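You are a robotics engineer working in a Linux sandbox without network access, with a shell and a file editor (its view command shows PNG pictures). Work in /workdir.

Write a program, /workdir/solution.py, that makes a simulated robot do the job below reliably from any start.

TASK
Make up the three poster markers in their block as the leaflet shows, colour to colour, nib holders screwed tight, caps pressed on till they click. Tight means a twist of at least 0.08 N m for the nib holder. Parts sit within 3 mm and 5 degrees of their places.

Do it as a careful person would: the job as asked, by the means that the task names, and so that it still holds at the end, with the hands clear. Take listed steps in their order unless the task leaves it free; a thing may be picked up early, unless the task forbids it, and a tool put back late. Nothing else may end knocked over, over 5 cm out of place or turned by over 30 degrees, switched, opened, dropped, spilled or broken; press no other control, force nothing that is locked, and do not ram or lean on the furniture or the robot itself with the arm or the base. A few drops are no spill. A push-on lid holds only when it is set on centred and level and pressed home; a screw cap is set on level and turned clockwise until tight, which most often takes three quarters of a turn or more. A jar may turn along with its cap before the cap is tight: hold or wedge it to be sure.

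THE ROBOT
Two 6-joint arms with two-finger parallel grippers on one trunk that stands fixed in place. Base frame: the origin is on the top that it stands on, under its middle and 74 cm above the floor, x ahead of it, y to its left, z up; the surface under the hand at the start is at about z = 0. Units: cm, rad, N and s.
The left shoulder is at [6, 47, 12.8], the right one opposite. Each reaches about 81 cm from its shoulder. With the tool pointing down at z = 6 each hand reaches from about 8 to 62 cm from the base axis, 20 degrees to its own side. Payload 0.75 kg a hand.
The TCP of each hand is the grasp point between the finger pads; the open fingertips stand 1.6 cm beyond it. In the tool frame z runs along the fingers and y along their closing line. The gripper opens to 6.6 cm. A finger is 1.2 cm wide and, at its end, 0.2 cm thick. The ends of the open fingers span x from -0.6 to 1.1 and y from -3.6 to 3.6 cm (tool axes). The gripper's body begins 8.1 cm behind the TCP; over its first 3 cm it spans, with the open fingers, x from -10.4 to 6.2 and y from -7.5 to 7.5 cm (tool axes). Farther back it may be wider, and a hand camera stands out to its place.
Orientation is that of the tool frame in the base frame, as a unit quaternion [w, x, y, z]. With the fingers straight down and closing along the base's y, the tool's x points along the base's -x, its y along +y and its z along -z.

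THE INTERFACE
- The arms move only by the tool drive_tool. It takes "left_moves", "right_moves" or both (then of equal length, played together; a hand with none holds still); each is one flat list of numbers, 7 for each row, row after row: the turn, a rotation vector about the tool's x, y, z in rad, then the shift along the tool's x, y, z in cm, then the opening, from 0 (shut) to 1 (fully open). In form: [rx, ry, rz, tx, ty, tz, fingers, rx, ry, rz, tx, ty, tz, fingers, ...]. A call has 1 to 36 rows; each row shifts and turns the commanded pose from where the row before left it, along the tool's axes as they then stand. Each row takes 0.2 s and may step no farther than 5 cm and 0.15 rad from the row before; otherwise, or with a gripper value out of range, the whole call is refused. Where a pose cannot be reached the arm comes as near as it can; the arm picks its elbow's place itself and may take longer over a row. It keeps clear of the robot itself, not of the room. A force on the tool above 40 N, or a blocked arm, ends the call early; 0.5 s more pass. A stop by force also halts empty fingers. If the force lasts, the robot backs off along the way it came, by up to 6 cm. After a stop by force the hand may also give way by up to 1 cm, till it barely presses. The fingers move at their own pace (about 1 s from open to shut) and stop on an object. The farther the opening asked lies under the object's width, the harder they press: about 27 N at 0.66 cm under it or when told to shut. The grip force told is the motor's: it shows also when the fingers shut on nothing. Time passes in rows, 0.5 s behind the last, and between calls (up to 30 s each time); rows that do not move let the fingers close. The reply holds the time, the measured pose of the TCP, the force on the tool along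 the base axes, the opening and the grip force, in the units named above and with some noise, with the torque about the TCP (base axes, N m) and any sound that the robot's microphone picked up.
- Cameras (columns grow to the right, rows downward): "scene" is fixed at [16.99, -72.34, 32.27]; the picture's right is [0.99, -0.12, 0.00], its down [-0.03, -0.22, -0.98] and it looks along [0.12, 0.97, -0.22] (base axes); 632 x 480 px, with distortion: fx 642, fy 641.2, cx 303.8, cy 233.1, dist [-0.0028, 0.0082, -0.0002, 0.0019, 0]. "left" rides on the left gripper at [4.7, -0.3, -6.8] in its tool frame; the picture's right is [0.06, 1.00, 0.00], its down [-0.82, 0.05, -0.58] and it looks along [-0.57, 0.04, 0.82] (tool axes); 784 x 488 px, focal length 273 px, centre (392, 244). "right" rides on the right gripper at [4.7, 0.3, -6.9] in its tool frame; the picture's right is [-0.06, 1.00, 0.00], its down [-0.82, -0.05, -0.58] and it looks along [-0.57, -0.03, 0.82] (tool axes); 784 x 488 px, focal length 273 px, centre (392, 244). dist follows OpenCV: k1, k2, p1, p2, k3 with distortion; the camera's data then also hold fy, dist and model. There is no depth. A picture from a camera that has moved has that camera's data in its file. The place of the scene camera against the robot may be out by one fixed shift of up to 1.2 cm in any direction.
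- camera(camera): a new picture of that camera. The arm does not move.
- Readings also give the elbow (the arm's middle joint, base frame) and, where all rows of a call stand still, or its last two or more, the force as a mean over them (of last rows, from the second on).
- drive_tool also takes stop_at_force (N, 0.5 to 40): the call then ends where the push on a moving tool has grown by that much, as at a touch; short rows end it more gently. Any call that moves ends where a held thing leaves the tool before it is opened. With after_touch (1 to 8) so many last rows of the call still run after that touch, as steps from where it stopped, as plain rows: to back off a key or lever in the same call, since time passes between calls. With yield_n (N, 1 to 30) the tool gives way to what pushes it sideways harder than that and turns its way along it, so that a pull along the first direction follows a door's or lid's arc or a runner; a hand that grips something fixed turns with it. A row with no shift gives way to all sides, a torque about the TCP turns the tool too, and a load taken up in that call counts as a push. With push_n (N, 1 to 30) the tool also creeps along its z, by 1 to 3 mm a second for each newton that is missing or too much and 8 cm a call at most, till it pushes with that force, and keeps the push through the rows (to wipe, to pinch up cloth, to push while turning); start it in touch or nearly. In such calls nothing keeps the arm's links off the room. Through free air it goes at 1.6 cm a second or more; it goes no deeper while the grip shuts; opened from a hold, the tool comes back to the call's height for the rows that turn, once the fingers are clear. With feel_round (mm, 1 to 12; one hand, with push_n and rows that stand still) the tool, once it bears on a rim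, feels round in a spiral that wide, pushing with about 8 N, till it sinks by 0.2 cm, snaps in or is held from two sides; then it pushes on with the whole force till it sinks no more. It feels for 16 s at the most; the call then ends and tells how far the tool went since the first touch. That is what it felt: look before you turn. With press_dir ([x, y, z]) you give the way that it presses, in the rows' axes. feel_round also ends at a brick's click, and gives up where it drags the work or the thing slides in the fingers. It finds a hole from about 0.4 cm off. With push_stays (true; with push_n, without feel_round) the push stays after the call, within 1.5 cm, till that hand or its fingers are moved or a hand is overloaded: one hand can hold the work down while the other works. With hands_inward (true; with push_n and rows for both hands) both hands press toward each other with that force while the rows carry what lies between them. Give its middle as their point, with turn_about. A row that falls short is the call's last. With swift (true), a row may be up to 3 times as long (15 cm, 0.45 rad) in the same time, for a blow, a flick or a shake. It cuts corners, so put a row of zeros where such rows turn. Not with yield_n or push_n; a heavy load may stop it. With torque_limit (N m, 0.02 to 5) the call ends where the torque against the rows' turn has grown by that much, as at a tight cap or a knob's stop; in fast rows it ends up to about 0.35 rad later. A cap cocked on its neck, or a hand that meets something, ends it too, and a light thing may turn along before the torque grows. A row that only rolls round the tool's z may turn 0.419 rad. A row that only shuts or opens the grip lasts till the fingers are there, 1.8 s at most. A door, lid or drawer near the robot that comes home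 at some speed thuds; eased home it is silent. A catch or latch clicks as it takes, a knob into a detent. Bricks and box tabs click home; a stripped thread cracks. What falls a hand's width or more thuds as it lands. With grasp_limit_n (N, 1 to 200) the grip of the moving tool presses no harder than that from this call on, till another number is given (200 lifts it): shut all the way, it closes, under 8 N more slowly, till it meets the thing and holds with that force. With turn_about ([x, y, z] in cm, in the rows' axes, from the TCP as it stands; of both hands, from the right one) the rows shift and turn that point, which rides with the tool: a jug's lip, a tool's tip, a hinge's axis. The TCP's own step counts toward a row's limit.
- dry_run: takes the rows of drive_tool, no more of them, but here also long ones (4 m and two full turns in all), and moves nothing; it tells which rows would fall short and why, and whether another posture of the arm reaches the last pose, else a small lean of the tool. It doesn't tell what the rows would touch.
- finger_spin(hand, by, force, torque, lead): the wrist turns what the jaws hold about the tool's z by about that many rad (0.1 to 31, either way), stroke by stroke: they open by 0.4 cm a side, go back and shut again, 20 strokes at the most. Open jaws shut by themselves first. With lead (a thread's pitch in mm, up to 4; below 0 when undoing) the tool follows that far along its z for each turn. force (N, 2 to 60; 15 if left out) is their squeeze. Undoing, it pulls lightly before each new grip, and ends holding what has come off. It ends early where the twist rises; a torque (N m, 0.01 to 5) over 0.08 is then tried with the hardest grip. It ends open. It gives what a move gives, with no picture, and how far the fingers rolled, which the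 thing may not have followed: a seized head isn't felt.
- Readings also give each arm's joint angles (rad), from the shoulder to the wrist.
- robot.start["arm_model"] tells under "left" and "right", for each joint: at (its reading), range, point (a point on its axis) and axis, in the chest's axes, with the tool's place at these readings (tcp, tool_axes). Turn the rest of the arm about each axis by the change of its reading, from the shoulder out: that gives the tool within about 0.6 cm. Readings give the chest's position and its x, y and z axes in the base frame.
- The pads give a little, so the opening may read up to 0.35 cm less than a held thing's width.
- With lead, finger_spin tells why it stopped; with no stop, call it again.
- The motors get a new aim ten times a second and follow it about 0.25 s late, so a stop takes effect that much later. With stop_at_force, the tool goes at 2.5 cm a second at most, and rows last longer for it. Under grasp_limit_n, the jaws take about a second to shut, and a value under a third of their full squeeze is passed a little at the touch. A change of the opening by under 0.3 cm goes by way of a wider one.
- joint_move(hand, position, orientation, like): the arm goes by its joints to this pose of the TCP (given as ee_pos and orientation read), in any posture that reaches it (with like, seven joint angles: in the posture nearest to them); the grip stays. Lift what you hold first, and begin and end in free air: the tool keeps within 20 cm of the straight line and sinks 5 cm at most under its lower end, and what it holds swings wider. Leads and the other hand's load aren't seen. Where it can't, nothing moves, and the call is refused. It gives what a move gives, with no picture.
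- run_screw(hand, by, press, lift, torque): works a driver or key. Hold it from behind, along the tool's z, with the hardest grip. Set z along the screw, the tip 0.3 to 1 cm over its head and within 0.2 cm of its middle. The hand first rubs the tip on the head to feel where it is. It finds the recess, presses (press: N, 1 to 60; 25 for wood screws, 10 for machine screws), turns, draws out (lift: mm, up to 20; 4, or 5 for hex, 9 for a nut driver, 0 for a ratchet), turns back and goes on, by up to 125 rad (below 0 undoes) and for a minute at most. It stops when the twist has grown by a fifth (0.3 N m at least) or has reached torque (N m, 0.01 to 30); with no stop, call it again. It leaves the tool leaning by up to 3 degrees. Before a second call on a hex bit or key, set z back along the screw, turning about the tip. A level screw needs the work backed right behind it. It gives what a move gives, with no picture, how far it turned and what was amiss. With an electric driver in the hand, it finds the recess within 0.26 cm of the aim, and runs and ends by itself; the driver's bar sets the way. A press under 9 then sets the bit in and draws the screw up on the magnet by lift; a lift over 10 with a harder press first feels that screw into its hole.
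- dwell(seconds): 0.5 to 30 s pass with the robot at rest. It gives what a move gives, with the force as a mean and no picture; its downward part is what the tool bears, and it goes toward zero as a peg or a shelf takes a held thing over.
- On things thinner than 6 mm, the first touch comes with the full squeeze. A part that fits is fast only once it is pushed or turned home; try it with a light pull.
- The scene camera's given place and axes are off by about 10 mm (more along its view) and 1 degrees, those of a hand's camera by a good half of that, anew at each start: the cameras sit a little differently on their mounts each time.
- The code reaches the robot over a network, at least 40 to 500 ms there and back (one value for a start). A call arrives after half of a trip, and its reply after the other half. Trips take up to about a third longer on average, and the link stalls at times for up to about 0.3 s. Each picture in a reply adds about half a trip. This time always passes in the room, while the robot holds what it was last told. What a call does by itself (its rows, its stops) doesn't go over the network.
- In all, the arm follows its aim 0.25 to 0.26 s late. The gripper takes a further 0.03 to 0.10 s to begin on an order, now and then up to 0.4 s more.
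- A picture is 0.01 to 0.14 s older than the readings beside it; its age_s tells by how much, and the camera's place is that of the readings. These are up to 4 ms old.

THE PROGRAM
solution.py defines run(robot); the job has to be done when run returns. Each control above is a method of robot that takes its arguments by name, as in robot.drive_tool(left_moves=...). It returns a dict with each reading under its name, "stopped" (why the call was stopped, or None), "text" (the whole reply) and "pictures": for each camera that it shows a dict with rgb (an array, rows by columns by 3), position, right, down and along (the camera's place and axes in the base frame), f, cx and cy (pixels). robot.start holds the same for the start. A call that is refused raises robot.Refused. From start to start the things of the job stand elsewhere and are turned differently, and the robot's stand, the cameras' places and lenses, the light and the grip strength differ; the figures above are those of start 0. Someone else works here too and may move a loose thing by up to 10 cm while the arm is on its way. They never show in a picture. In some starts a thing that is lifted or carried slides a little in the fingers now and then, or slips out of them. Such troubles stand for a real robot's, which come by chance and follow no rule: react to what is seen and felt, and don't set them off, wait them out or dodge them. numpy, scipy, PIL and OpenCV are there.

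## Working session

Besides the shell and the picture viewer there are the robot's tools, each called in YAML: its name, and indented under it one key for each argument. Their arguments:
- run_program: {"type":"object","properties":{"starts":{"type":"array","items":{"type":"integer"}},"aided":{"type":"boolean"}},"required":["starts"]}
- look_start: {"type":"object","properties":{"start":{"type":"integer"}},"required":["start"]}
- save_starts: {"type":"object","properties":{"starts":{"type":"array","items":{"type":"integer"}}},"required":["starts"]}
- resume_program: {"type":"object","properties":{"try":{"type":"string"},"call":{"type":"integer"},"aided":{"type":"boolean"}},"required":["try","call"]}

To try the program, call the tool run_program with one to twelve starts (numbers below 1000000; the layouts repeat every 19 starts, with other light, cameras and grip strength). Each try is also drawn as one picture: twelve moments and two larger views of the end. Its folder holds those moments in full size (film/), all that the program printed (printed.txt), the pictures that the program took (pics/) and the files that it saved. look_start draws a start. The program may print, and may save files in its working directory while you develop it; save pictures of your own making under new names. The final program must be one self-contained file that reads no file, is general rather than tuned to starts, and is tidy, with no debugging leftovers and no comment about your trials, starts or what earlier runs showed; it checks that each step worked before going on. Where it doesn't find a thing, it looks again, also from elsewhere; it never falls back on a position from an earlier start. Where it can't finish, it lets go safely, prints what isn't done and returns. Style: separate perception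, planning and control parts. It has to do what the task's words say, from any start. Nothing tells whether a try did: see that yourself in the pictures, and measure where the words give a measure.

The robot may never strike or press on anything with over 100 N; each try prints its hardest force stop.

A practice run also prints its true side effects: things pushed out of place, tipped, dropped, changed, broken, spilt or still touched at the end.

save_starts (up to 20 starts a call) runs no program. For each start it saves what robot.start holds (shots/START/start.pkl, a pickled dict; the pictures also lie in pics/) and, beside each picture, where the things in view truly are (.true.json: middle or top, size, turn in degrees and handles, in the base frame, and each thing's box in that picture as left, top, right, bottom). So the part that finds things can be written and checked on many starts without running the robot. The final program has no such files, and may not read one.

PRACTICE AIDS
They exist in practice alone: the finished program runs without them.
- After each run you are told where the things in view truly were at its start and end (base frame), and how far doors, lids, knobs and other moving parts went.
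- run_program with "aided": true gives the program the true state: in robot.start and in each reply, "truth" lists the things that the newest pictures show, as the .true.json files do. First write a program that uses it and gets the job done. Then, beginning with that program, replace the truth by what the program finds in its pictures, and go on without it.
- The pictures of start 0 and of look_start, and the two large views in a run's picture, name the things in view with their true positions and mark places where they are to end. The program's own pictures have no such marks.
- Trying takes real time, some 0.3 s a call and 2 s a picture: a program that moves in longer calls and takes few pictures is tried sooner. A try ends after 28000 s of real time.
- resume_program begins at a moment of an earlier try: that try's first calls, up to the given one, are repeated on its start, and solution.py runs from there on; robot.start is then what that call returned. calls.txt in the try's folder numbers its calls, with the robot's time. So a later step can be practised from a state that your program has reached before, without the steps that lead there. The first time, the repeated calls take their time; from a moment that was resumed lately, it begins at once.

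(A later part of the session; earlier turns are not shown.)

```bash
cd /workdir && cat exp/harness.py exp/x2.py exp/x3.py exp/x5.py exp/x6.py exp/off.py; cat cfg.txt build.sh last.sh
```

```text
import pickle, time, os, copy, traceback
np.set_printoptions(precision=2, suppress=True, linewidth=220)
CFG=eval(open('/workdir/cfg.txt').read())
class Recorder:
    def __init__(self,robot,base=0):
        self.robot=robot; self.start=robot.start; self.Refused=robot.Refused; self.log=[]; self.base=base; self.t=0; self.truth=None
    @property
    def n(self): return self.base+len(self.log)
    def __getattr__(self,name):
        def call(**kw):
            r=getattr(self.robot,name)(**kw)
            s=dict(r); s['pictures']={k:{a:b for a,b in p.items() if a!='rgb'} for k,p in r.get('pictures',{}).items()}
            self.log.append((name,kw,s)); self.t=r.get('time_s',self.t)
            if name=='camera': self.truth=r.get('truth')
            else:
                b=brief(r)
                if b: say('   <<',name,{k:v for k,v in kw.items() if 'moves' not in k and k!='press_dir'},b)
            return r
        return call
def brief(r): return ' | '.join(l for l in r['text'].split('\n') if l.strip() and not l.startswith(('left_','right_','chest','truth','time_s','left joints','right joints','stops so far')))[:420]
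TXT=open('log.txt','w'); REC=None; VIEWS=[]
T0=time.time()
def say(*a): print('[%d %.0fs %.0f]'%(REC.n,REC.t,time.time()-T0),*a,file=TXT,flush=True)
def draw(v,items,name,s=1.5):
    im=cv2.resize(np.clip(v.image[:,:,::-1]*1.25,0,255).astype(np.uint8),None,fx=s,fy=s,interpolation=cv2.INTER_CUBIC)
    for P in items:
        for p in v.project(P):
            q=(p+.5)*s-.5
            if np.abs(q).max()<1e4: cv2.circle(im,(int(round(q[0])),int(round(q[1]))),1,(0,255,255),-1)
    cv2.imwrite(name+'.jpg',im)
def logged(name):
    f=globals()[name]
    def g(view,*a,**k):
        r=f(view,*a,**k)
        if hasattr(view,'tag'):
            if r is None: say(' ',name,'None'); draw(view,view.drawn,'f%03d'%view.tag)
            else:
                say(' ',name,r.x[:3],r.x[3:]/DEG,'share %.2f n %d'%(r.share,r.count),'sig',r.sigma[:3])
                view.drawn+=[apply(r.pose,m.points) for m in r.matches[:1]]; draw(view,view.drawn,'f%03d'%view.tag)
        return r
    globals()[name]=g
for _n in ('fit_loose','fit_held','fit_marker','fit_block'): logged(_n)
_look,_slide=Hands.look,Hands.slide
def look(self,arm):
    v=_look(self,arm); v.tag=REC.n; v.drawn=[]; v.truth=REC.truth
    VIEWS.append(dict(n=REC.n,side=arm.side,camera=v.camera,tool=arm.tool,width=arm.width,balance=arm.balance,tint=arm.table_tint,held=arm.held and (arm.held.kind,arm.held.colour),grasp=arm.grasp,block=self.scene.block,parts={k:(p.frame,p.placed) for k,p in self.scene.parts.items()},tools=[a.tool for a in self.arms]))
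    return v
def slide(self,arm,goal,*a,**k):
    try: _slide(self,arm,goal,*a,**k)
    finally: say('  slide',arm.side[0],goal[:3,3],'err',arm.tool[:3,3]-goal[:3,3],(rotvec(arm.tool@inv(goal))/DEG).round(1),'F',arm.force,'w',arm.width)
Hands.look,Hands.slide=look,slide
_plan=Job.plan
def plan(self,part):
    t=time.process_time(); cost,moves,rise=_plan(self,part)
    say('PLAN',part,part.middle,' > '.join('%s%d%s/%.1f'%(a.grip.arm.side[0],a.grip.tilt,'f'*a.grip.flipped,a.grip.height)+('' if b.part[2,2]>.5 else '_') for a,b in moves or []),'cost %.1f'%cost,'%.0fs'%(time.process_time()-t)); return cost,moves,rise
Job.plan=plan
def snapshot(job,**extra):
    def arm(a): return {k:v for k,v in a.__dict__.items() if k not in('robot','chain','held')}|dict(held=a.held and (a.held.kind,a.held.colour))
    S=job.scene
    d=dict(start={k:v for k,v in job.robot.start.items()},arms=[arm(a) for a in job.arms],scene={k:v for k,v in S.__dict__.items() if k!='parts'},
           parts={k:{a:b for a,b in p.__dict__.items() if a!='shape'} for k,p in S.parts.items()},extra=extra)
    pickle.dump(d,open('state_%d.pkl'%REC.n,'wb')); say('SNAP')
def begin(robot):
    global REC
    if not CFG.get('resume'):
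        REC=Recorder(robot); return Job(REC)
    run,n=CFG['resume']; d=pickle.load(open('/workdir/runs/%s/state_%d.pkl'%(run,n),'rb'))
    REC=Recorder(robot,n); REC.start=d['start']; job=Job(REC); job.scene.__dict__.update(d['scene']); job.extra=d['extra']
    for k,p in d['parts'].items(): job.scene.parts[k]=Part(*k,p['frame']); job.scene.parts[k].__dict__.update(p)
    for a,s in zip(job.arms,d['arms']): a.__dict__.update(s); a.held=a.held and job.scene.parts[a.held]
    return job
def finish():
    pickle.dump(dict(start=REC.start,log=REC.log,views=VIEWS,base=REC.base),open('rec.pkl','wb'))
def run(robot):
    job=begin(robot)
    try: experiment(job)
    except Exception: say(traceback.format_exc()[-700:]); print('EXC')
    finally: finish()
def sight_marker(job,arm,view,colour):
    S=job.scene; hid=view.hidden|view.cover(arm.held.shape.hulls(),arm.tool@arm.grasp) if arm.held else view.hidden
    stack=S.marker(colour)
    f=fit_marker(view,S,colour,hid,S.room(arm.held,stack[0]))
    if f.share>.4:
        D=f.pose@inv(stack[0].frame)
        for p in stack: p.frame=D@p.frame
    return f
def near(v,p,r=2.5):
    return [(t['name'][:7],t['centre'],t.get('tilt')) for t in v.truth or [] if 'centre' in t and norm(np.array(t['centre'][:2])-p[:2])<r]
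def set_cartridge(job,arm,stance):
    part,S=arm.held,job.scene; barrel=S.marker(part.colour)[0]
    def over(h):
        exact=stance.part@inv(arm.grasp)
        for share in (1,.6,.3,0):
            T=pose(rotation=between(stance.tool,exact,share)); T=shifted(T,apply(barrel.frame,(10.2+h)*Z)-(T@arm.grasp)[:3,3])
            if posture(arm.chain,T) is not None: break
        if share<1: say('share',share)
        return T
    def rel(): return apply(inv(barrel.frame),(arm.tool@arm.grasp)[:3,3])-10.2*Z
    T=over(1.4); back=-unit(T[:3,2]*[1,1,0])
    job.travel(arm,shifted(T,3*back+1.5*T[:3,1])); say('q',arm.q)
    v=job.look(arm); job.sight_held(arm,v); job.sight_block(arm,v); sight_marker(job,arm,v,part.colour); say(near(v,barrel.middle,5))
    for k in range(5):
        job.slide(arm,over(1.3))
        v=job.look(arm); job.sight_held(arm,v); sight_marker(job,arm,v,part.colour); say('rel',rel(),near(v,barrel.middle))
        job.slide(arm,over(.3),within=.08); say('rel',rel())
        job.slide(arm,over(-.6),step=.3,learn=False); say('rel',rel())
        v=job.look(arm); fit_held(v,part,arm.tool,arm.grasp); say(near(v,barrel.middle))
        if rel()[2]<-.3: break
    else: raise Setback('not in')
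    job.slide(arm,over(-1.6),step=1,learn=False); say('rel',rel())
    v=job.look(arm); fit_held(v,part,arm.tool,arm.grasp); say(near(v,barrel.middle))
    job.slide(arm,over(stance.part[2,3]-11.0),step=1,learn=False); say('rel',rel())
    job.release(arm,stance.opening); part.frame=barrel.frame@pose(.4*Z)
    v=job.look(arm); say(near(v,barrel.middle))
Job.set_cartridge=set_cartridge
def experiment(job):
    while job.order('cartridge'):
        job.bring('cartridge'); snapshot(job)
    for a in job.arms: job.park(a)
    snapshot(job)
def sight_marker(job,arm,view,colour):
    S=job.scene; hid=view.hidden|view.cover(arm.held.shape.hulls(),arm.tool@arm.grasp) if arm.held else view.hidden
    stack=S.marker(colour)
    f=fit_marker(view,S,colour,hid,S.room(arm.held,stack[0]))
    if f.share>.4:
        D=f.pose@inv(stack[0].frame)
        for p in stack: p.frame=D@p.frame
    return f
def near(v,p,r=2.5):
    return [(t['name'][:7],t['centre'],t.get('tilt')) for t in v.truth or [] if 'centre' in t and norm(np.array(t['centre'][:2])-p[:2])<r]
def set_cartridge(job,arm,stance):
    part,S=arm.held,job.scene; barrel=S.marker(part.colour)[0]
    def over(h):
        exact=stance.part@inv(arm.grasp)
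        for share in (1,.6,.3,0):
            T=pose(rotation=between(stance.tool,exact,share)); T=shifted(T,apply(barrel.frame,(10.2+h)*Z)-(T@arm.grasp)[:3,3])
            if posture(arm.chain,T) is not None: break
        if share<1: say('share',share)
        return T
    def rel(): return apply(inv(barrel.frame),(arm.tool@arm.grasp)[:3,3])-10.2*Z
    T=over(1.4); back=-unit(T[:3,2]*[1,1,0])
    job.travel(arm,shifted(T,3*back+1.5*T[:3,1])); say('q',arm.q)
    v=job.look(arm); job.sight_held(arm,v); job.sight_block(arm,v); sight_marker(job,arm,v,part.colour); say(near(v,barrel.middle,5))
    for k in range(5):
        job.slide(arm,over(1.3))
        v=job.look(arm); job.sight_held(arm,v); sight_marker(job,arm,v,part.colour); say('rel',rel(),near(v,barrel.middle))
        job.slide(arm,over(.3),within=.08); say('rel',rel())
        job.slide(arm,over(-.6),step=.3,learn=False); say('rel',rel())
        v=job.look(arm); fit_held(v,part,arm.tool,arm.grasp); say(near(v,barrel.middle))
        if rel()[2]<-.3: break
    else: raise Setback('not in')
    job.slide(arm,over(-1.6),step=1,learn=False); say('rel',rel())
    v=job.look(arm); fit_held(v,part,arm.tool,arm.grasp); say(near(v,barrel.middle))
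    job.slide(arm,over(stance.part[2,3]-11.0),step=1,learn=False); say('rel',rel())
    job.release(arm,stance.opening); part.frame=barrel.frame@pose(.4*Z)
    v=job.look(arm); say(near(v,barrel.middle))
Job.set_cartridge=set_cartridge
class Stop(Exception): pass
def set_nib(job,arm,stance):
    part,S=arm.held,job.scene; barrel=S.marker(part.colour)[0]
    def over(h): return pose(apply(barrel.frame,(10.2+h)*Z),rot(align(stance.part[:3,2],barrel.frame[:3,2]))@stance.part[:3,:3])@inv(arm.grasp)
    def rel(): return apply(inv(barrel.frame),(arm.tool@arm.grasp)[:3,3])-10.2*Z
    T=over(3.0)
    job.travel(arm,T@pose((2.5,0,0))); say('q',arm.q,'grasp',untwist(arm.grasp))
    v=job.look(arm); job.sight_held(arm,v); job.sight_block(arm,v); sight_marker(job,arm,v,part.colour); say(near(v,barrel.middle,5))
    job.slide(arm,over(2.8))
    v=job.look(arm); job.sight_held(arm,v); sight_marker(job,arm,v,part.colour); say('rel',rel(),near(v,barrel.middle))
    job.slide(arm,over(2.2),within=.1); say('rel',rel())
    job.slide(arm,over(.5),step=.5,within=.1); say('rel',rel())
    v=job.look(arm); job.sight_held(arm,v); sight_marker(job,arm,v,part.colour); say('rel',rel(),near(v,barrel.middle))
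    job.slide(arm,over(.25),within=.08); say('rel',rel())
    snapshot(job,stance=(stance.part,stance.opening))
    job.slide(arm,over(-.9),step=.3,learn=False); say('rel',rel())
    v=job.look(arm); fit_held(v,part,arm.tool,arm.grasp); say(near(v,barrel.middle))
    snapshot(job,stance=(stance.part,stance.opening))
    for k in range(3):
        r=job.robot.finger_spin(hand=arm.side,by=6.28,force=15,torque=.1,lead=2); arm.read(r); say(r['text'][-400:]); say('rel',rel(),arm.q,r[arm.side+'_wrist_torque'])
        v=job.look(arm); say([t for t in v.truth if 'centre' in t and (t['name']=='marker block' or norm(np.array(t['centre'][:2])-barrel.middle[:2])<2)])
    raise Stop()
Job.set_nib=set_nib
def experiment(job):
    while job.order('cartridge'):
        job.bring('cartridge'); snapshot(job)
    job.bring('nib holder')
def sight_marker(job,arm,view,colour):
    S=job.scene; hid=view.hidden|view.cover(arm.held.shape.hulls(),arm.tool@arm.grasp) if arm.held else view.hidden
    stack=S.marker(colour)
    f=fit_marker(view,S,colour,hid,S.room(arm.held,stack[0]))
    if f.share>.4:
        D=f.pose@inv(stack[0].frame)
        for p in stack: p.frame=D@p.frame
    return f
def near(v,p,r=2.5):
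    return [(t['name'][:7],t['centre'],t.get('tilt')) for t in v.truth or [] if 'centre' in t and norm(np.array(t['centre'][:2])-p[:2])<r]
def set_cartridge(job,arm,stance):
    part,S=arm.held,job.scene; barrel=S.marker(part.colour)[0]
    def over(h):
        exact=stance.part@inv(arm.grasp)
        for share in (1,.6,.3,0):
            T=pose(rotation=between(stance.tool,exact,share)); T=shifted(T,apply(barrel.frame,(10.2+h)*Z)-(T@arm.grasp)[:3,3])
            if posture(arm.chain,T) is not None: break
        if share<1: say('share',share)
        return T
    def rel(): return apply(inv(barrel.frame),(arm.tool@arm.grasp)[:3,3])-10.2*Z
    T=over(1.4); back=-unit(T[:3,2]*[1,1,0])
    job.travel(arm,shifted(T,3*back+1.5*T[:3,1])); say('q',arm.q)
    v=job.look(arm); job.sight_held(arm,v); job.sight_block(arm,v); sight_marker(job,arm,v,part.colour); say(near(v,barrel.middle,5))
    for k in range(5):
        job.slide(arm,over(1.3))
        v=job.look(arm); job.sight_held(arm,v); sight_marker(job,arm,v,part.colour); say('rel',rel(),near(v,barrel.middle))
        job.slide(arm,over(.3),within=.08); say('rel',rel())
        job.slide(arm,over(-.6),step=.3,learn=False); say('rel',rel())
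        v=job.look(arm); fit_held(v,part,arm.tool,arm.grasp); say(near(v,barrel.middle))
        if rel()[2]<-.3: break
    else: raise Setback('not in')
    job.slide(arm,over(-1.6),step=1,learn=False); say('rel',rel())
    v=job.look(arm); fit_held(v,part,arm.tool,arm.grasp); say(near(v,barrel.middle))
    job.slide(arm,over(stance.part[2,3]-11.0),step=1,learn=False); say('rel',rel())
    job.release(arm,stance.opening); part.frame=barrel.frame@pose(.4*Z)
    v=job.look(arm); say(near(v,barrel.middle))
Job.set_cartridge=set_cartridge
class Stop(Exception): pass
def tr(job,arm,colour):
    b=job.scene.marker(colour)[0]; v=job.look(arm)
    say([(t['name'][-6:],t['centre'],t['yaw'],t['tilt']) for t in v.truth if 'centre' in t and (t['name']=='marker block' or norm(np.array(t['centre'][:2])-b.middle[:2])<2)])
def experiment(job):
    arm=job.arms[0]; part,S=arm.held,job.scene; barrel=S.marker(part.colour)[0]
    def rel(): return apply(inv(barrel.frame),(arm.tool@arm.grasp)[:3,3])-10.2*Z
    def st(): say('rel',rel(),'q5 %.3f'%arm.q[5],'F',arm.force,'T',arm.reply['left_wrist_torque'],'w',arm.width,arm.reply['left_grasp_force'])
    def roll(to,step,**o):
        n=int(np.ceil(abs(to-arm.aim[5])/step)); a=arm.aim.copy(); d=(to-a[5])/n
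        arm.read(job.robot.drive_tool(left_moves=[0,0,-d,0,0,0,arm.opening]*n,**o)); arm.aim[5]=arm.reading[5] if arm.reply['stopped'] else to
        st(); return arm.reply['stopped']
    job.slide(arm,shifted(arm.tool,.1*Z),learn=False); st()
    arm.grip(3.4); st(); tr(job,arm,'red')
    T=pose(apply(barrel.frame,(10.2+.0)*Z),arm.tool@arm.grasp)@inv(arm.grasp); T=turned(T,align(T[:3,2],-Z),T[:3,3]); arm.held=None
    job.slide(arm,T,within=.1)
    for k in range(6):
        roll(2.8,.41); arm.grip(0); st()
        stop=roll(-2.8,.2,torque_limit=.1); tr(job,arm,'red')
        if stop: break
        arm.grip(3.4)
    snapshot(job)
    for k in range(10):
        roll(arm.aim[5]-.04,.01); tr(job,arm,'red')
def sight_marker(job,arm,view,colour):
    S=job.scene; hid=view.hidden|view.cover(arm.held.shape.hulls(),arm.tool@arm.grasp) if arm.held else view.hidden
    stack=S.marker(colour)
    f=fit_marker(view,S,colour,hid,S.room(arm.held,stack[0]))
    if f.share>.4:
        D=f.pose@inv(stack[0].frame)
        for p in stack: p.frame=D@p.frame
    return f
def near(v,p,r=2.5):
    return [(t['name'][:7],t['centre'],t.get('tilt')) for t in v.truth or [] if 'centre' in t and norm(np.array(t['centre'][:2])-p[:2])<r]
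def set_cartridge(job,arm,stance):
    part,S=arm.held,job.scene; barrel=S.marker(part.colour)[0]
    def over(h):
        exact=stance.part@inv(arm.grasp)
        for share in (1,.6,.3,0):
            T=pose(rotation=between(stance.tool,exact,share)); T=shifted(T,apply(barrel.frame,(10.2+h)*Z)-(T@arm.grasp)[:3,3])
            if posture(arm.chain,T) is not None: break
        if share<1: say('share',share)
        return T
    def rel(): return apply(inv(barrel.frame),(arm.tool@arm.grasp)[:3,3])-10.2*Z
    T=over(1.4); back=-unit(T[:3,2]*[1,1,0])
    job.travel(arm,shifted(T,3*back+1.5*T[:3,1])); say('q',arm.q)
    v=job.look(arm); job.sight_held(arm,v); job.sight_block(arm,v); sight_marker(job,arm,v,part.colour); say(near(v,barrel.middle,5))
    for k in range(5):
        job.slide(arm,over(1.3))
        v=job.look(arm); job.sight_held(arm,v); sight_marker(job,arm,v,part.colour); say('rel',rel(),near(v,barrel.middle))
        job.slide(arm,over(.3),within=.08); say('rel',rel())
        job.slide(arm,over(-.6),step=.3,learn=False); say('rel',rel())
        v=job.look(arm); fit_held(v,part,arm.tool,arm.grasp); say(near(v,barrel.middle))
        if rel()[2]<-.3: break
    else: raise Setback('not in')
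    job.slide(arm,over(-1.6),step=1,learn=False); say('rel',rel())
    v=job.look(arm); fit_held(v,part,arm.tool,arm.grasp); say(near(v,barrel.middle))
    job.slide(arm,over(stance.part[2,3]-11.0),step=1,learn=False); say('rel',rel())
    job.release(arm,stance.opening); part.frame=barrel.frame@pose(.4*Z)
    v=job.look(arm); say(near(v,barrel.middle))
Job.set_cartridge=set_cartridge
class Stop(Exception): pass
def tr(job,arm,colour):
    b=job.scene.marker(colour)[0]; v=job.look(arm)
    say([(t['name'][-6:],t['centre'],t['yaw'],t['tilt']) for t in v.truth if 'centre' in t and (t['name']=='marker block' or norm(np.array(t['centre'][:2])-b.middle[:2])<2)])
def set_cap(job,arm,stance):
    part,S=arm.held,job.scene; barrel=S.marker(part.colour)[0]
    def over(h): return pose(apply(barrel.frame,(12.35+h)*Z),rot(align(stance.part[:3,2],barrel.frame[:3,2]))@stance.part[:3,:3])@inv(arm.grasp)
    def rel(): return apply(inv(barrel.frame),(arm.tool@arm.grasp)[:3,3])-12.35*Z
    def st(): say('rel',rel(),'F',arm.force,arm.reply.get(arm.side+'_mean force'),'w',arm.width)
    T=over(3.4); back=unit(T[:3,0]*[1,1,0])
    job.travel(arm,shifted(T,3*back+1.5*T[:3,1])); say('q',arm.q,'grasp',untwist(arm.grasp))
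    v=job.look(arm); job.sight_held(arm,v); job.sight_block(arm,v); sight_marker(job,arm,v,part.colour); say(near(v,barrel.middle,5))
    job.slide(arm,over(3.2))
    v=job.look(arm); job.sight_held(arm,v); sight_marker(job,arm,v,part.colour); say('rel',rel(),near(v,barrel.middle))
    job.slide(arm,over(2.5),within=.1); st()
    job.slide(arm,over(1.2),step=.5,within=.1); st(); tr(job,arm,'red')
    snapshot(job,stance=(stance.part,stance.opening))
    for k in range(12):
        aim=arm.chain.inverse(shifted(arm.chain.forward(arm.aim),-.3*Z),arm.aim)
        arm.send([aim]*4); st(); tr(job,arm,'red')
        if 'click' in arm.reply['text']: say([k for k in arm.reply if 'left' not in k and 'right' not in k],arm.reply['text'][-200:]); break
    job.slide(arm,arm.tool); job.release(arm,stance.opening); tr(job,arm,'red')
Job.set_cap=set_cap
def experiment(job):
    arm=job.arms[0]; S=job.scene; nib=S.parts['nib holder','red']; barrel=S.marker('red')[0]
    barrel.frame=pose(barrel.frame[:3,3]*[1,1,0]+.8*Z,barrel.frame)
    nib.frame=barrel.frame@pose(9.25*Z); nib.placed=True
    arm.grip(3.6); job.slide(arm,shifted(arm.tool,5*Z))
    job.order=lambda kind:[S.parts['cap','red']]
    job.bring('cap')
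# offline loading of a snapshot
from dev import *
import dev
class Fake:
    Refused=Exception
def load(run,n):
    d=pickle.load(open('/workdir/runs/%s/state_%d.pkl'%(run,n),'rb'))
    R=Fake(); R.start=d['start']; job=Job(R); job.scene.__dict__.update(d['scene'])
    for k,p in d['parts'].items(): job.scene.parts[k]=Part(*k,p['frame']); job.scene.parts[k].__dict__.update(p)
    for a,s in zip(job.arms,d['arms']): a.__dict__.update(s); a.held=a.held and job.scene.parts[a.held]
    return job
def views_of(run):
    D=pickle.load(open('/workdir/runs/%s/rec.pkl'%run,'rb')); fs=sorted((f for f in glob.glob('/workdir/runs/%s/pics/*.png'%run) if '/000_' not in f),key=lambda f:int(f.split('/')[-1].split('_')[0]))
    cams=[i+D['base']+1 for i,e in enumerate(D['log']) if e[0]=='camera']; fs=fs[-len(cams):]
    out=[]
    for V in D['views']:
        f=fs[cams.index(V['n'])]; v=View(loadpic(f),V['camera'],V['balance'],V['tint']); v.hidden=v.cover(finger_hulls(V['width']),V['tool'])
        V['view']=v; V['file']=f; V['truth']=D['log'][V['n']-D['base']-1][2].get('truth'); out.append(V)
    return out
{'resume':('025_start60',222)}
#!/bin/bash
cd /workdir; cat src/[a-z]_*.py "$@" > solution.py
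#!/bin/bash
# last.sh [from line] : tail of the newest run's log
R=$(ls -d /workdir/runs/* | tail -1); echo $R; sed -n "${1:-19},\$p" $R/log.txt | sed 's/play \[[^]]*\]//; s/  */ /g' | grep -v '^true' | cut -c1-${2:-200}
```

```bash
cd /workdir; ls runs | tail -30
```

```text
014_start38
014_start39
015_start40
015_start41
015_start42
015_start43
015_start44
015_start45
015_start46
015_start47
015_start48
016_start49
016_start50
016_start51
016_start52
016_start53
016_start54
016_start55
016_start56
017_start57
017_start60
018_start60
019_start60
020_start60
021_start60
022_start60
023_start60
024_start60
025_start60
026_start60
```

View /workdir/start0/pics/000_scene.png

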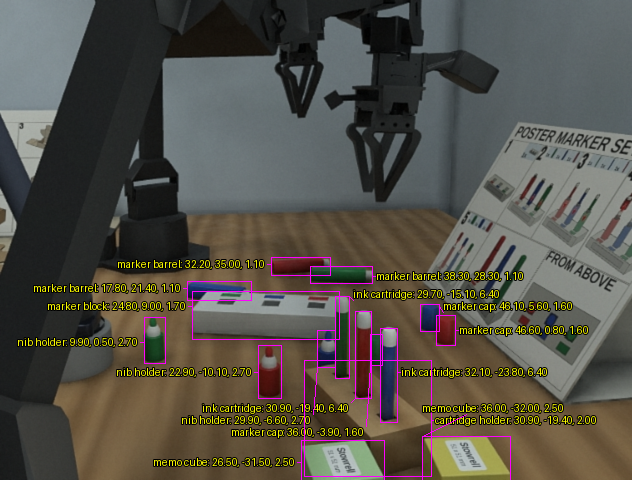

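```bash
cd /workdir && tail -22 runs/026_start60/log.txt | sed 's/  */ /g' | cut -c1-260; echo; tail -34 runs/025_start60/log.txt | sed 's/  */ /g' | cut -c1-230; cat dev.py | head -30
```

```text
[246 414s 135] rel [-0.08 -0.03 0.56] F [ 0.5 -2. 4.8] [1.28, -3.0, 5.39] w 2.12
[247 414s 136] [(' block', [27.3, 15.3, 1.7], -21.0, 0), ('barrel', [21.4, 17.6, 5.9], -21.0, 2), ('holder', [21.3, 17.8, 12.7], -103.0, 2), ('er cap', [21.3, 18.0, 14.8], 22.0, 8)]
[248 415s 139] rel [-0.18 -0.15 0.48] F [ 1.7 -5. 11. ] [2.12, -4.61, 9.7] w 2.12
[249 415s 141] [(' block', [27.3, 15.3, 1.7], -21.0, 0), ('barrel', [21.4, 17.5, 5.9], -21.0, 1), ('holder', [21.4, 17.6, 12.7], -103.0, 1), ('er cap', [21.3, 17.8, 14.8], 22.0, 9)]
[250 417s 144] rel [-0.25 -0.25 0.4 ] F [ 2.7 -6.3 16.5] [2.74, -6.08, 16.04] w 2.12
[251 417s 146] [(' block', [27.3, 15.3, 1.7], -21.0, 0), ('barrel', [21.5, 17.5, 5.9], -21.0, 1), ('holder', [21.4, 17.6, 12.7], -104.0, 1), ('er cap', [21.4, 17.7, 14.8], 22.0, 8)]
[252 418s 149] rel [-0.28 -0.27 0.31] F [ 2.7 -5.6 17.9] [2.64, -5.45, 18.43] w 2.12
[253 418s 150] [(' block', [27.3, 15.3, 1.7], -21.0, 0), ('barrel', [21.5, 17.5, 5.9], -21.0, 1), ('holder', [21.5, 17.6, 12.7], -104.0, 1), ('er cap', [21.4, 17.7, 14.7], 22.0, 6)]
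[254 420s 154] << drive_tool {} heard: snap
[254 420s 154] rel [-0.24 -0.24 0.09] F [ 1.6 -5. 18.3] [1.56, -4.49, 18.19] w 2.14
[255 420s 155] [(' block', [27.3, 15.3, 1.7], -21.0, 0), ('barrel', [21.5, 17.5, 5.9], -21.0, 1), ('holder', [21.4, 17.6, 12.7], -104.0, 1), ('er cap', [21.4, 17.8, 14.7], 21.0, 4)]
[256 421s 158] rel [-0.27 -0.26 -0.12] F [ 0.3 -3.8 18.2] [0.82, -3.16, 18.54] w 2.14
[257 421s 160] [(' block', [27.3, 15.3, 1.7], -21.0, 0), ('barrel', [21.5, 17.5, 5.9], -22.0, 1), ('holder', [21.4, 17.6, 12.7], -104.0, 1), ('er cap', [21.4, 17.7, 14.7], 21.0, 4)]
[258 423s 163] rel [-0.3 -0.27 -0.21] F [-1. -1.3 18.3] [-0.32, -1.72, 18.88] w 2.14
[259 423s 164] [(' block', [27.3, 15.3, 1.7], -21.0, 0), ('barrel', [21.5, 17.5, 5.9], -22.0, 1), ('holder', [21.4, 17.6, 12.7], -105.0, 1), ('er cap', [21.4, 17.7, 14.7], 21.0, 4)]
[260 424s 167] rel [-0.24 -0.21 -0.53] F [-0.2 -1.3 19.1] [0.08, -1.91, 19.22] w 2.14
[261 424s 168] [(' block', [27.3, 15.3, 1.7], -21.0, 0), ('barrel', [21.4, 17.5, 5.9], -22.0, 1), ('holder', [21.4, 17.6, 12.7], -105.0, 1), ('er cap', [21.3, 17.7, 14.7], 20.0, 5)]
[262 426s 171] rel [-0.3 -0.24 -0.61] F [ 0.6 -2.8 28. ] [-0.03, -2.21, 25.57] w 2.14
[263 426s 173] [(' block', [27.3, 15.3, 1.7], -21.0, 0), ('barrel', [21.4, 17.5, 5.9], -22.0, 1), ('holder', [21.4, 17.6, 12.6], -105.0, 1), ('er cap', [21.3, 17.7, 14.7], 21.0, 4)]
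[264 428s 176] slide l [21.96 17.79 14.9 ] err [-0.07 0.01 0. ] [0. 0. 0.1] F [ 0.8 -2.4 3.5] w 2.14
[266 431s 181] slide l [21.4 18.15 19.71] err [-0.12 0.06 -0.05] [-0.2 0. -0.4] F [-1.6 1. -0.9] w 3.25
[267 431s 183] [(' block', [27.3, 15.3, 1.7], -21.0, 0), ('barrel', [21.5, 17.5, 5.9], -21.0, 0), ('holder', [21.5, 17.5, 12.7], -103.0, 0), ('er cap', [21.5, 17.5, 14.7], 22.0, 0)]

[209 356s 25] rel [-0.17 0.02 0.05] q5 2.789 F [-0.2 -2.4 -1.5] T [-0.13, -0.09, -0.03] w 3.44 0.1
[210 357s 27] rel [-0.12 -0.01 0.06] q5 2.802 F [ 1.4 -2.5 -0.3] T [-0.21, -0.02, -0.04] w 2.14 22.4
[211 363s 35] rel [ 0.01 -0.03 0.02] q5 -2.783 F [-0.7 1.3 0.3] T [0.0, -0.1, 0.01] w 2.14 22.6
[212 363s 36] [(' block', [27.3, 15.3, 1.7], -21.0, 0), ('barrel', [21.4, 17.5, 6.1], -22.0, 1), ('holder', [21.4, 17.6, 13.1], -22.0, 1)]
[214 368s 38] rel [-0.07 0.01 0.03] q5 2.791 F [ 1.3 -3.2 0.7] T [0.15, 0.02, 0.0] w 3.44 0.1
[215 369s 39] rel [-0.09 0.04 0.02] q5 2.798 F [ 0.3 -1.4 -0.8] T [0.16, 0.04, -0.04] w 2.16 21.3
[216 375s 49] rel [ 0.01 -0.02 -0.01] q5 -2.787 F [-0.1 -0.4 -0.7] T [-0.04, -0.12, -0.02] w 2.14 22.4
[217 375s 51] [(' block', [27.3, 15.3, 1.7], -21.0, 0), ('barrel', [21.5, 17.5, 6.1], -23.0, 0), ('holder', [21.5, 17.5, 12.9], 23.0, 0)]
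[219 380s 54] rel [-0.07 0.09 0.06] q5 2.795 F [-1.2 3. -3.1] T [-0.18, -0.04, 0.04] w 3.36 0.0
[220 381s 55] rel [-0.07 0.07 0.08] q5 2.804 F [-0.7 0.2 0.6] T [0.14, 0.03, 0.0] w 2.14 21.9
[221 384s 59] << drive_tool {'torque_limit': 0.1} stopped in row 13 (left hand): the torque grew by the amount asked; the commanded pose is now the measured one
[221 384s 59] rel [0.05 0.13 0.06] q5 0.507 F [ 1.8 -1.8 0.5] T [0.05, 0.13, -0.16] w 2.14 21.7
[222 384s 60] [(' block', [27.3, 15.3, 1.7], -21.0, 0), ('barrel', [21.5, 17.5, 6.0], -18.0, 0), ('holder', [21.4, 17.5, 12.7], -101.0, 0)]
[222 384s 60] SNAP
[223 385s 62] rel [0.04 0.17 0.07] q5 0.486 F [-1.1 2.2 0.5] T [-0.24, -0.1, 0.0] w 2.14 22.3
[224 385s 63] [(' block', [27.3, 15.3, 1.7], -21.0, 0), ('barrel', [21.4, 17.5, 6.0], -20.0, 0), ('holder', [21.4, 17.5, 12.7], -102.0, 0)]
[225 387s 64] rel [0.06 0.18 0.09] q5 0.446 F [-1.8 2. 0.3] T [-0.19, -0.1, 0.03] w 2.14 21.9
[226 387s 65] [(' block', [27.3, 15.3, 1.7], -21.0, 0), ('barrel', [21.4, 17.5, 6.0], -22.0, 0), ('holder', [21.4, 17.5, 12.8], -105.0, 0)]
[227 388s 67] rel [0.07 0.14 0.11] q5 0.414 F [-0.7 0.5 0.4] T [-0.12, -0.09, 0.15] w 2.14 22.2
[228 388s 68] [(' block', [27.3, 15.3, 1.7], -21.0, 0), ('barrel', [21.5, 17.5, 6.0], -23.0, 0), ('holder', [21.4, 17.5, 12.8], -106.0, 0)]
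[229 390s 70] rel [0.07 0.14 0.11] q5 0.383 F [-0.6 -0.1 -0.5] T [-0.14, -0.07, 0.23] w 2.14 21.9
[230 390s 72] [(' block', [27.3, 15.3, 1.7], -21.0, 0), ('barrel', [21.5, 17.5, 6.0], -23.0, 0), ('holder', [21.4, 17.5, 12.8], -108.0, 0)]
[231 392s 73] rel [0.06 0.13 0.09] q5 0.347 F [-1.2 0.6 0.5] T [-0.18, -0.09, 0.28] w 2.14 22.0
[232 392s 74] [(' block', [27.3, 15.3, 1.7], -21.0, 0), ('barrel', [21.5, 17.5, 6.0], -23.0, 0), ('holder', [21.5, 17.5, 12.8], -108.0, 0)]
[233 393s 76] rel [0.08 0.15 0.09] q5 0.309 F [-1.1 1. 0.7] T [-0.18, -0.14, 0.37] w 2.14 22.1
[234 393s 77] [(' block', [27.3, 15.3, 1.7], -21.0, 0), ('barrel', [21.5, 17.5, 6.0], -23.0, 0), ('holder', [21.5, 17.5, 12.8], -108.0, 0)]
[235 395s 79] rel [0.08 0.17 0.08] q5 0.274 F [ 2.3 -1.8 3.2] T [0.11, 0.17, 0.35] w 2.16 22.0
[236 395s 80] [(' block', [27.3, 15.3, 1.7], -21.0, 0), ('barrel', [21.5, 17.5, 6.0], -23.0, 0), ('holder', [21.5, 17.5, 12.8], -108.0, 0)]
[237 396s 83] rel [0.08 0.16 0.09] q5 0.222 F [ 1.1 -1.4 2.8] T [0.05, 0.09, 0.35] w 2.18 22.1
[238 396s 84] [(' block', [27.3, 15.3, 1.7], -21.0, 0), ('barrel', [21.5, 17.5, 6.0], -23.0, 1), ('holder', [21.6, 17.4, 12.8], -108.0, 1)]
[239 398s 87] rel [0.1 0.18 0.07] q5 0.184 F [-0.5 0.1 1.5] T [0.02, 0.11, 0.35] w 2.21 21.9
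[240 398s 88] [(' block', [27.3, 15.3, 1.7], -21.0, 0), ('barrel', [21.5, 17.4, 6.0], -23.0, 1), ('holder', [21.6, 17.4, 12.8], -108.0, 1)]
[241 400s 91] rel [0.12 0.25 0.08] q5 0.143 F [-1.8 2.6 -0.1] T [0.07, -0.03, 0.24] w 2.23 22.3
[242 400s 92] [(' block', [27.3, 15.3, 1.7], -21.0, 0), ('barrel', [21.5, 17.4, 6.0], -23.0, 1), ('holder', [21.5, 17.4, 12.8], -108.0, 1)]
import glob,sys,json,pickle
_src=''.join(open(f).read() for f in sorted(glob.glob('/workdir/src/[a-z]_*.py')))
exec(compile(_src,'all.py','exec'))
np.set_printoptions(precision=3, suppress=True, linewidth=200)
def loadpic(p):
    p=p[:-4] if p.endswith('.png') else p
    d=json.load(open(p+'.json')); d={k:(np.array(v) if isinstance(v,list) else v) for k,v in d.items()}
    d['rgb']=cv2.imread(p+'.png')[:,:,::-1].copy(); return d
def campose(d):
    R=np.stack([d['right'],d['down'],d['along']],1); u,_,v=np.linalg.svd(R); return pose(d['position'],u@v)
def qpose(rep,side):
    q=rep[side+'_orientation']; return pose(rep[side+'_ee_pos'],Rotation.from_quat([q[1],q[2],q[3],q[0]]).as_matrix())
def loadrun(run):
    L=pickle.load(open(run+'/log.pkl','rb')); fs=[f for f in sorted(glob.glob(run+'/pics/*.png')) if '/000_' not in f]
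    pics=[e for e in L['log'] if e['kind']=='pic']
    for e,f in zip(pics,fs): e['file']=f
    return L['start'],pics,L['log']
from tools import zoom
def viewof(e,run=None):
    v=View(loadpic(e['file']),e['camera']); v.hidden=v.cover(finger_hulls(e['width']),e['tool']); return v
def overlay(view,items,box=None,s=4,gain=1.5,pad=25):
    """items: list of (outline, pose)"""
    pts=[view.project(apply(T,np.vstack([p[0] for p in o.parts]))) for o,T in items if o.parts]
    allp=np.vstack(pts)
    if box is None:
        lo=np.maximum(allp.min(0)-pad,0).astype(int); hi=np.minimum(allp.max(0)+pad,[view.width,view.height]).astype(int); box=(*lo,*hi)
    x0,y0,x1,y1=box
    im=np.clip(view.image[:,:,::-1]*gain,0,255).astype(np.uint8)
    z=zoom(im,x0,y0,x1,y1,s)
    for p in allp:
```

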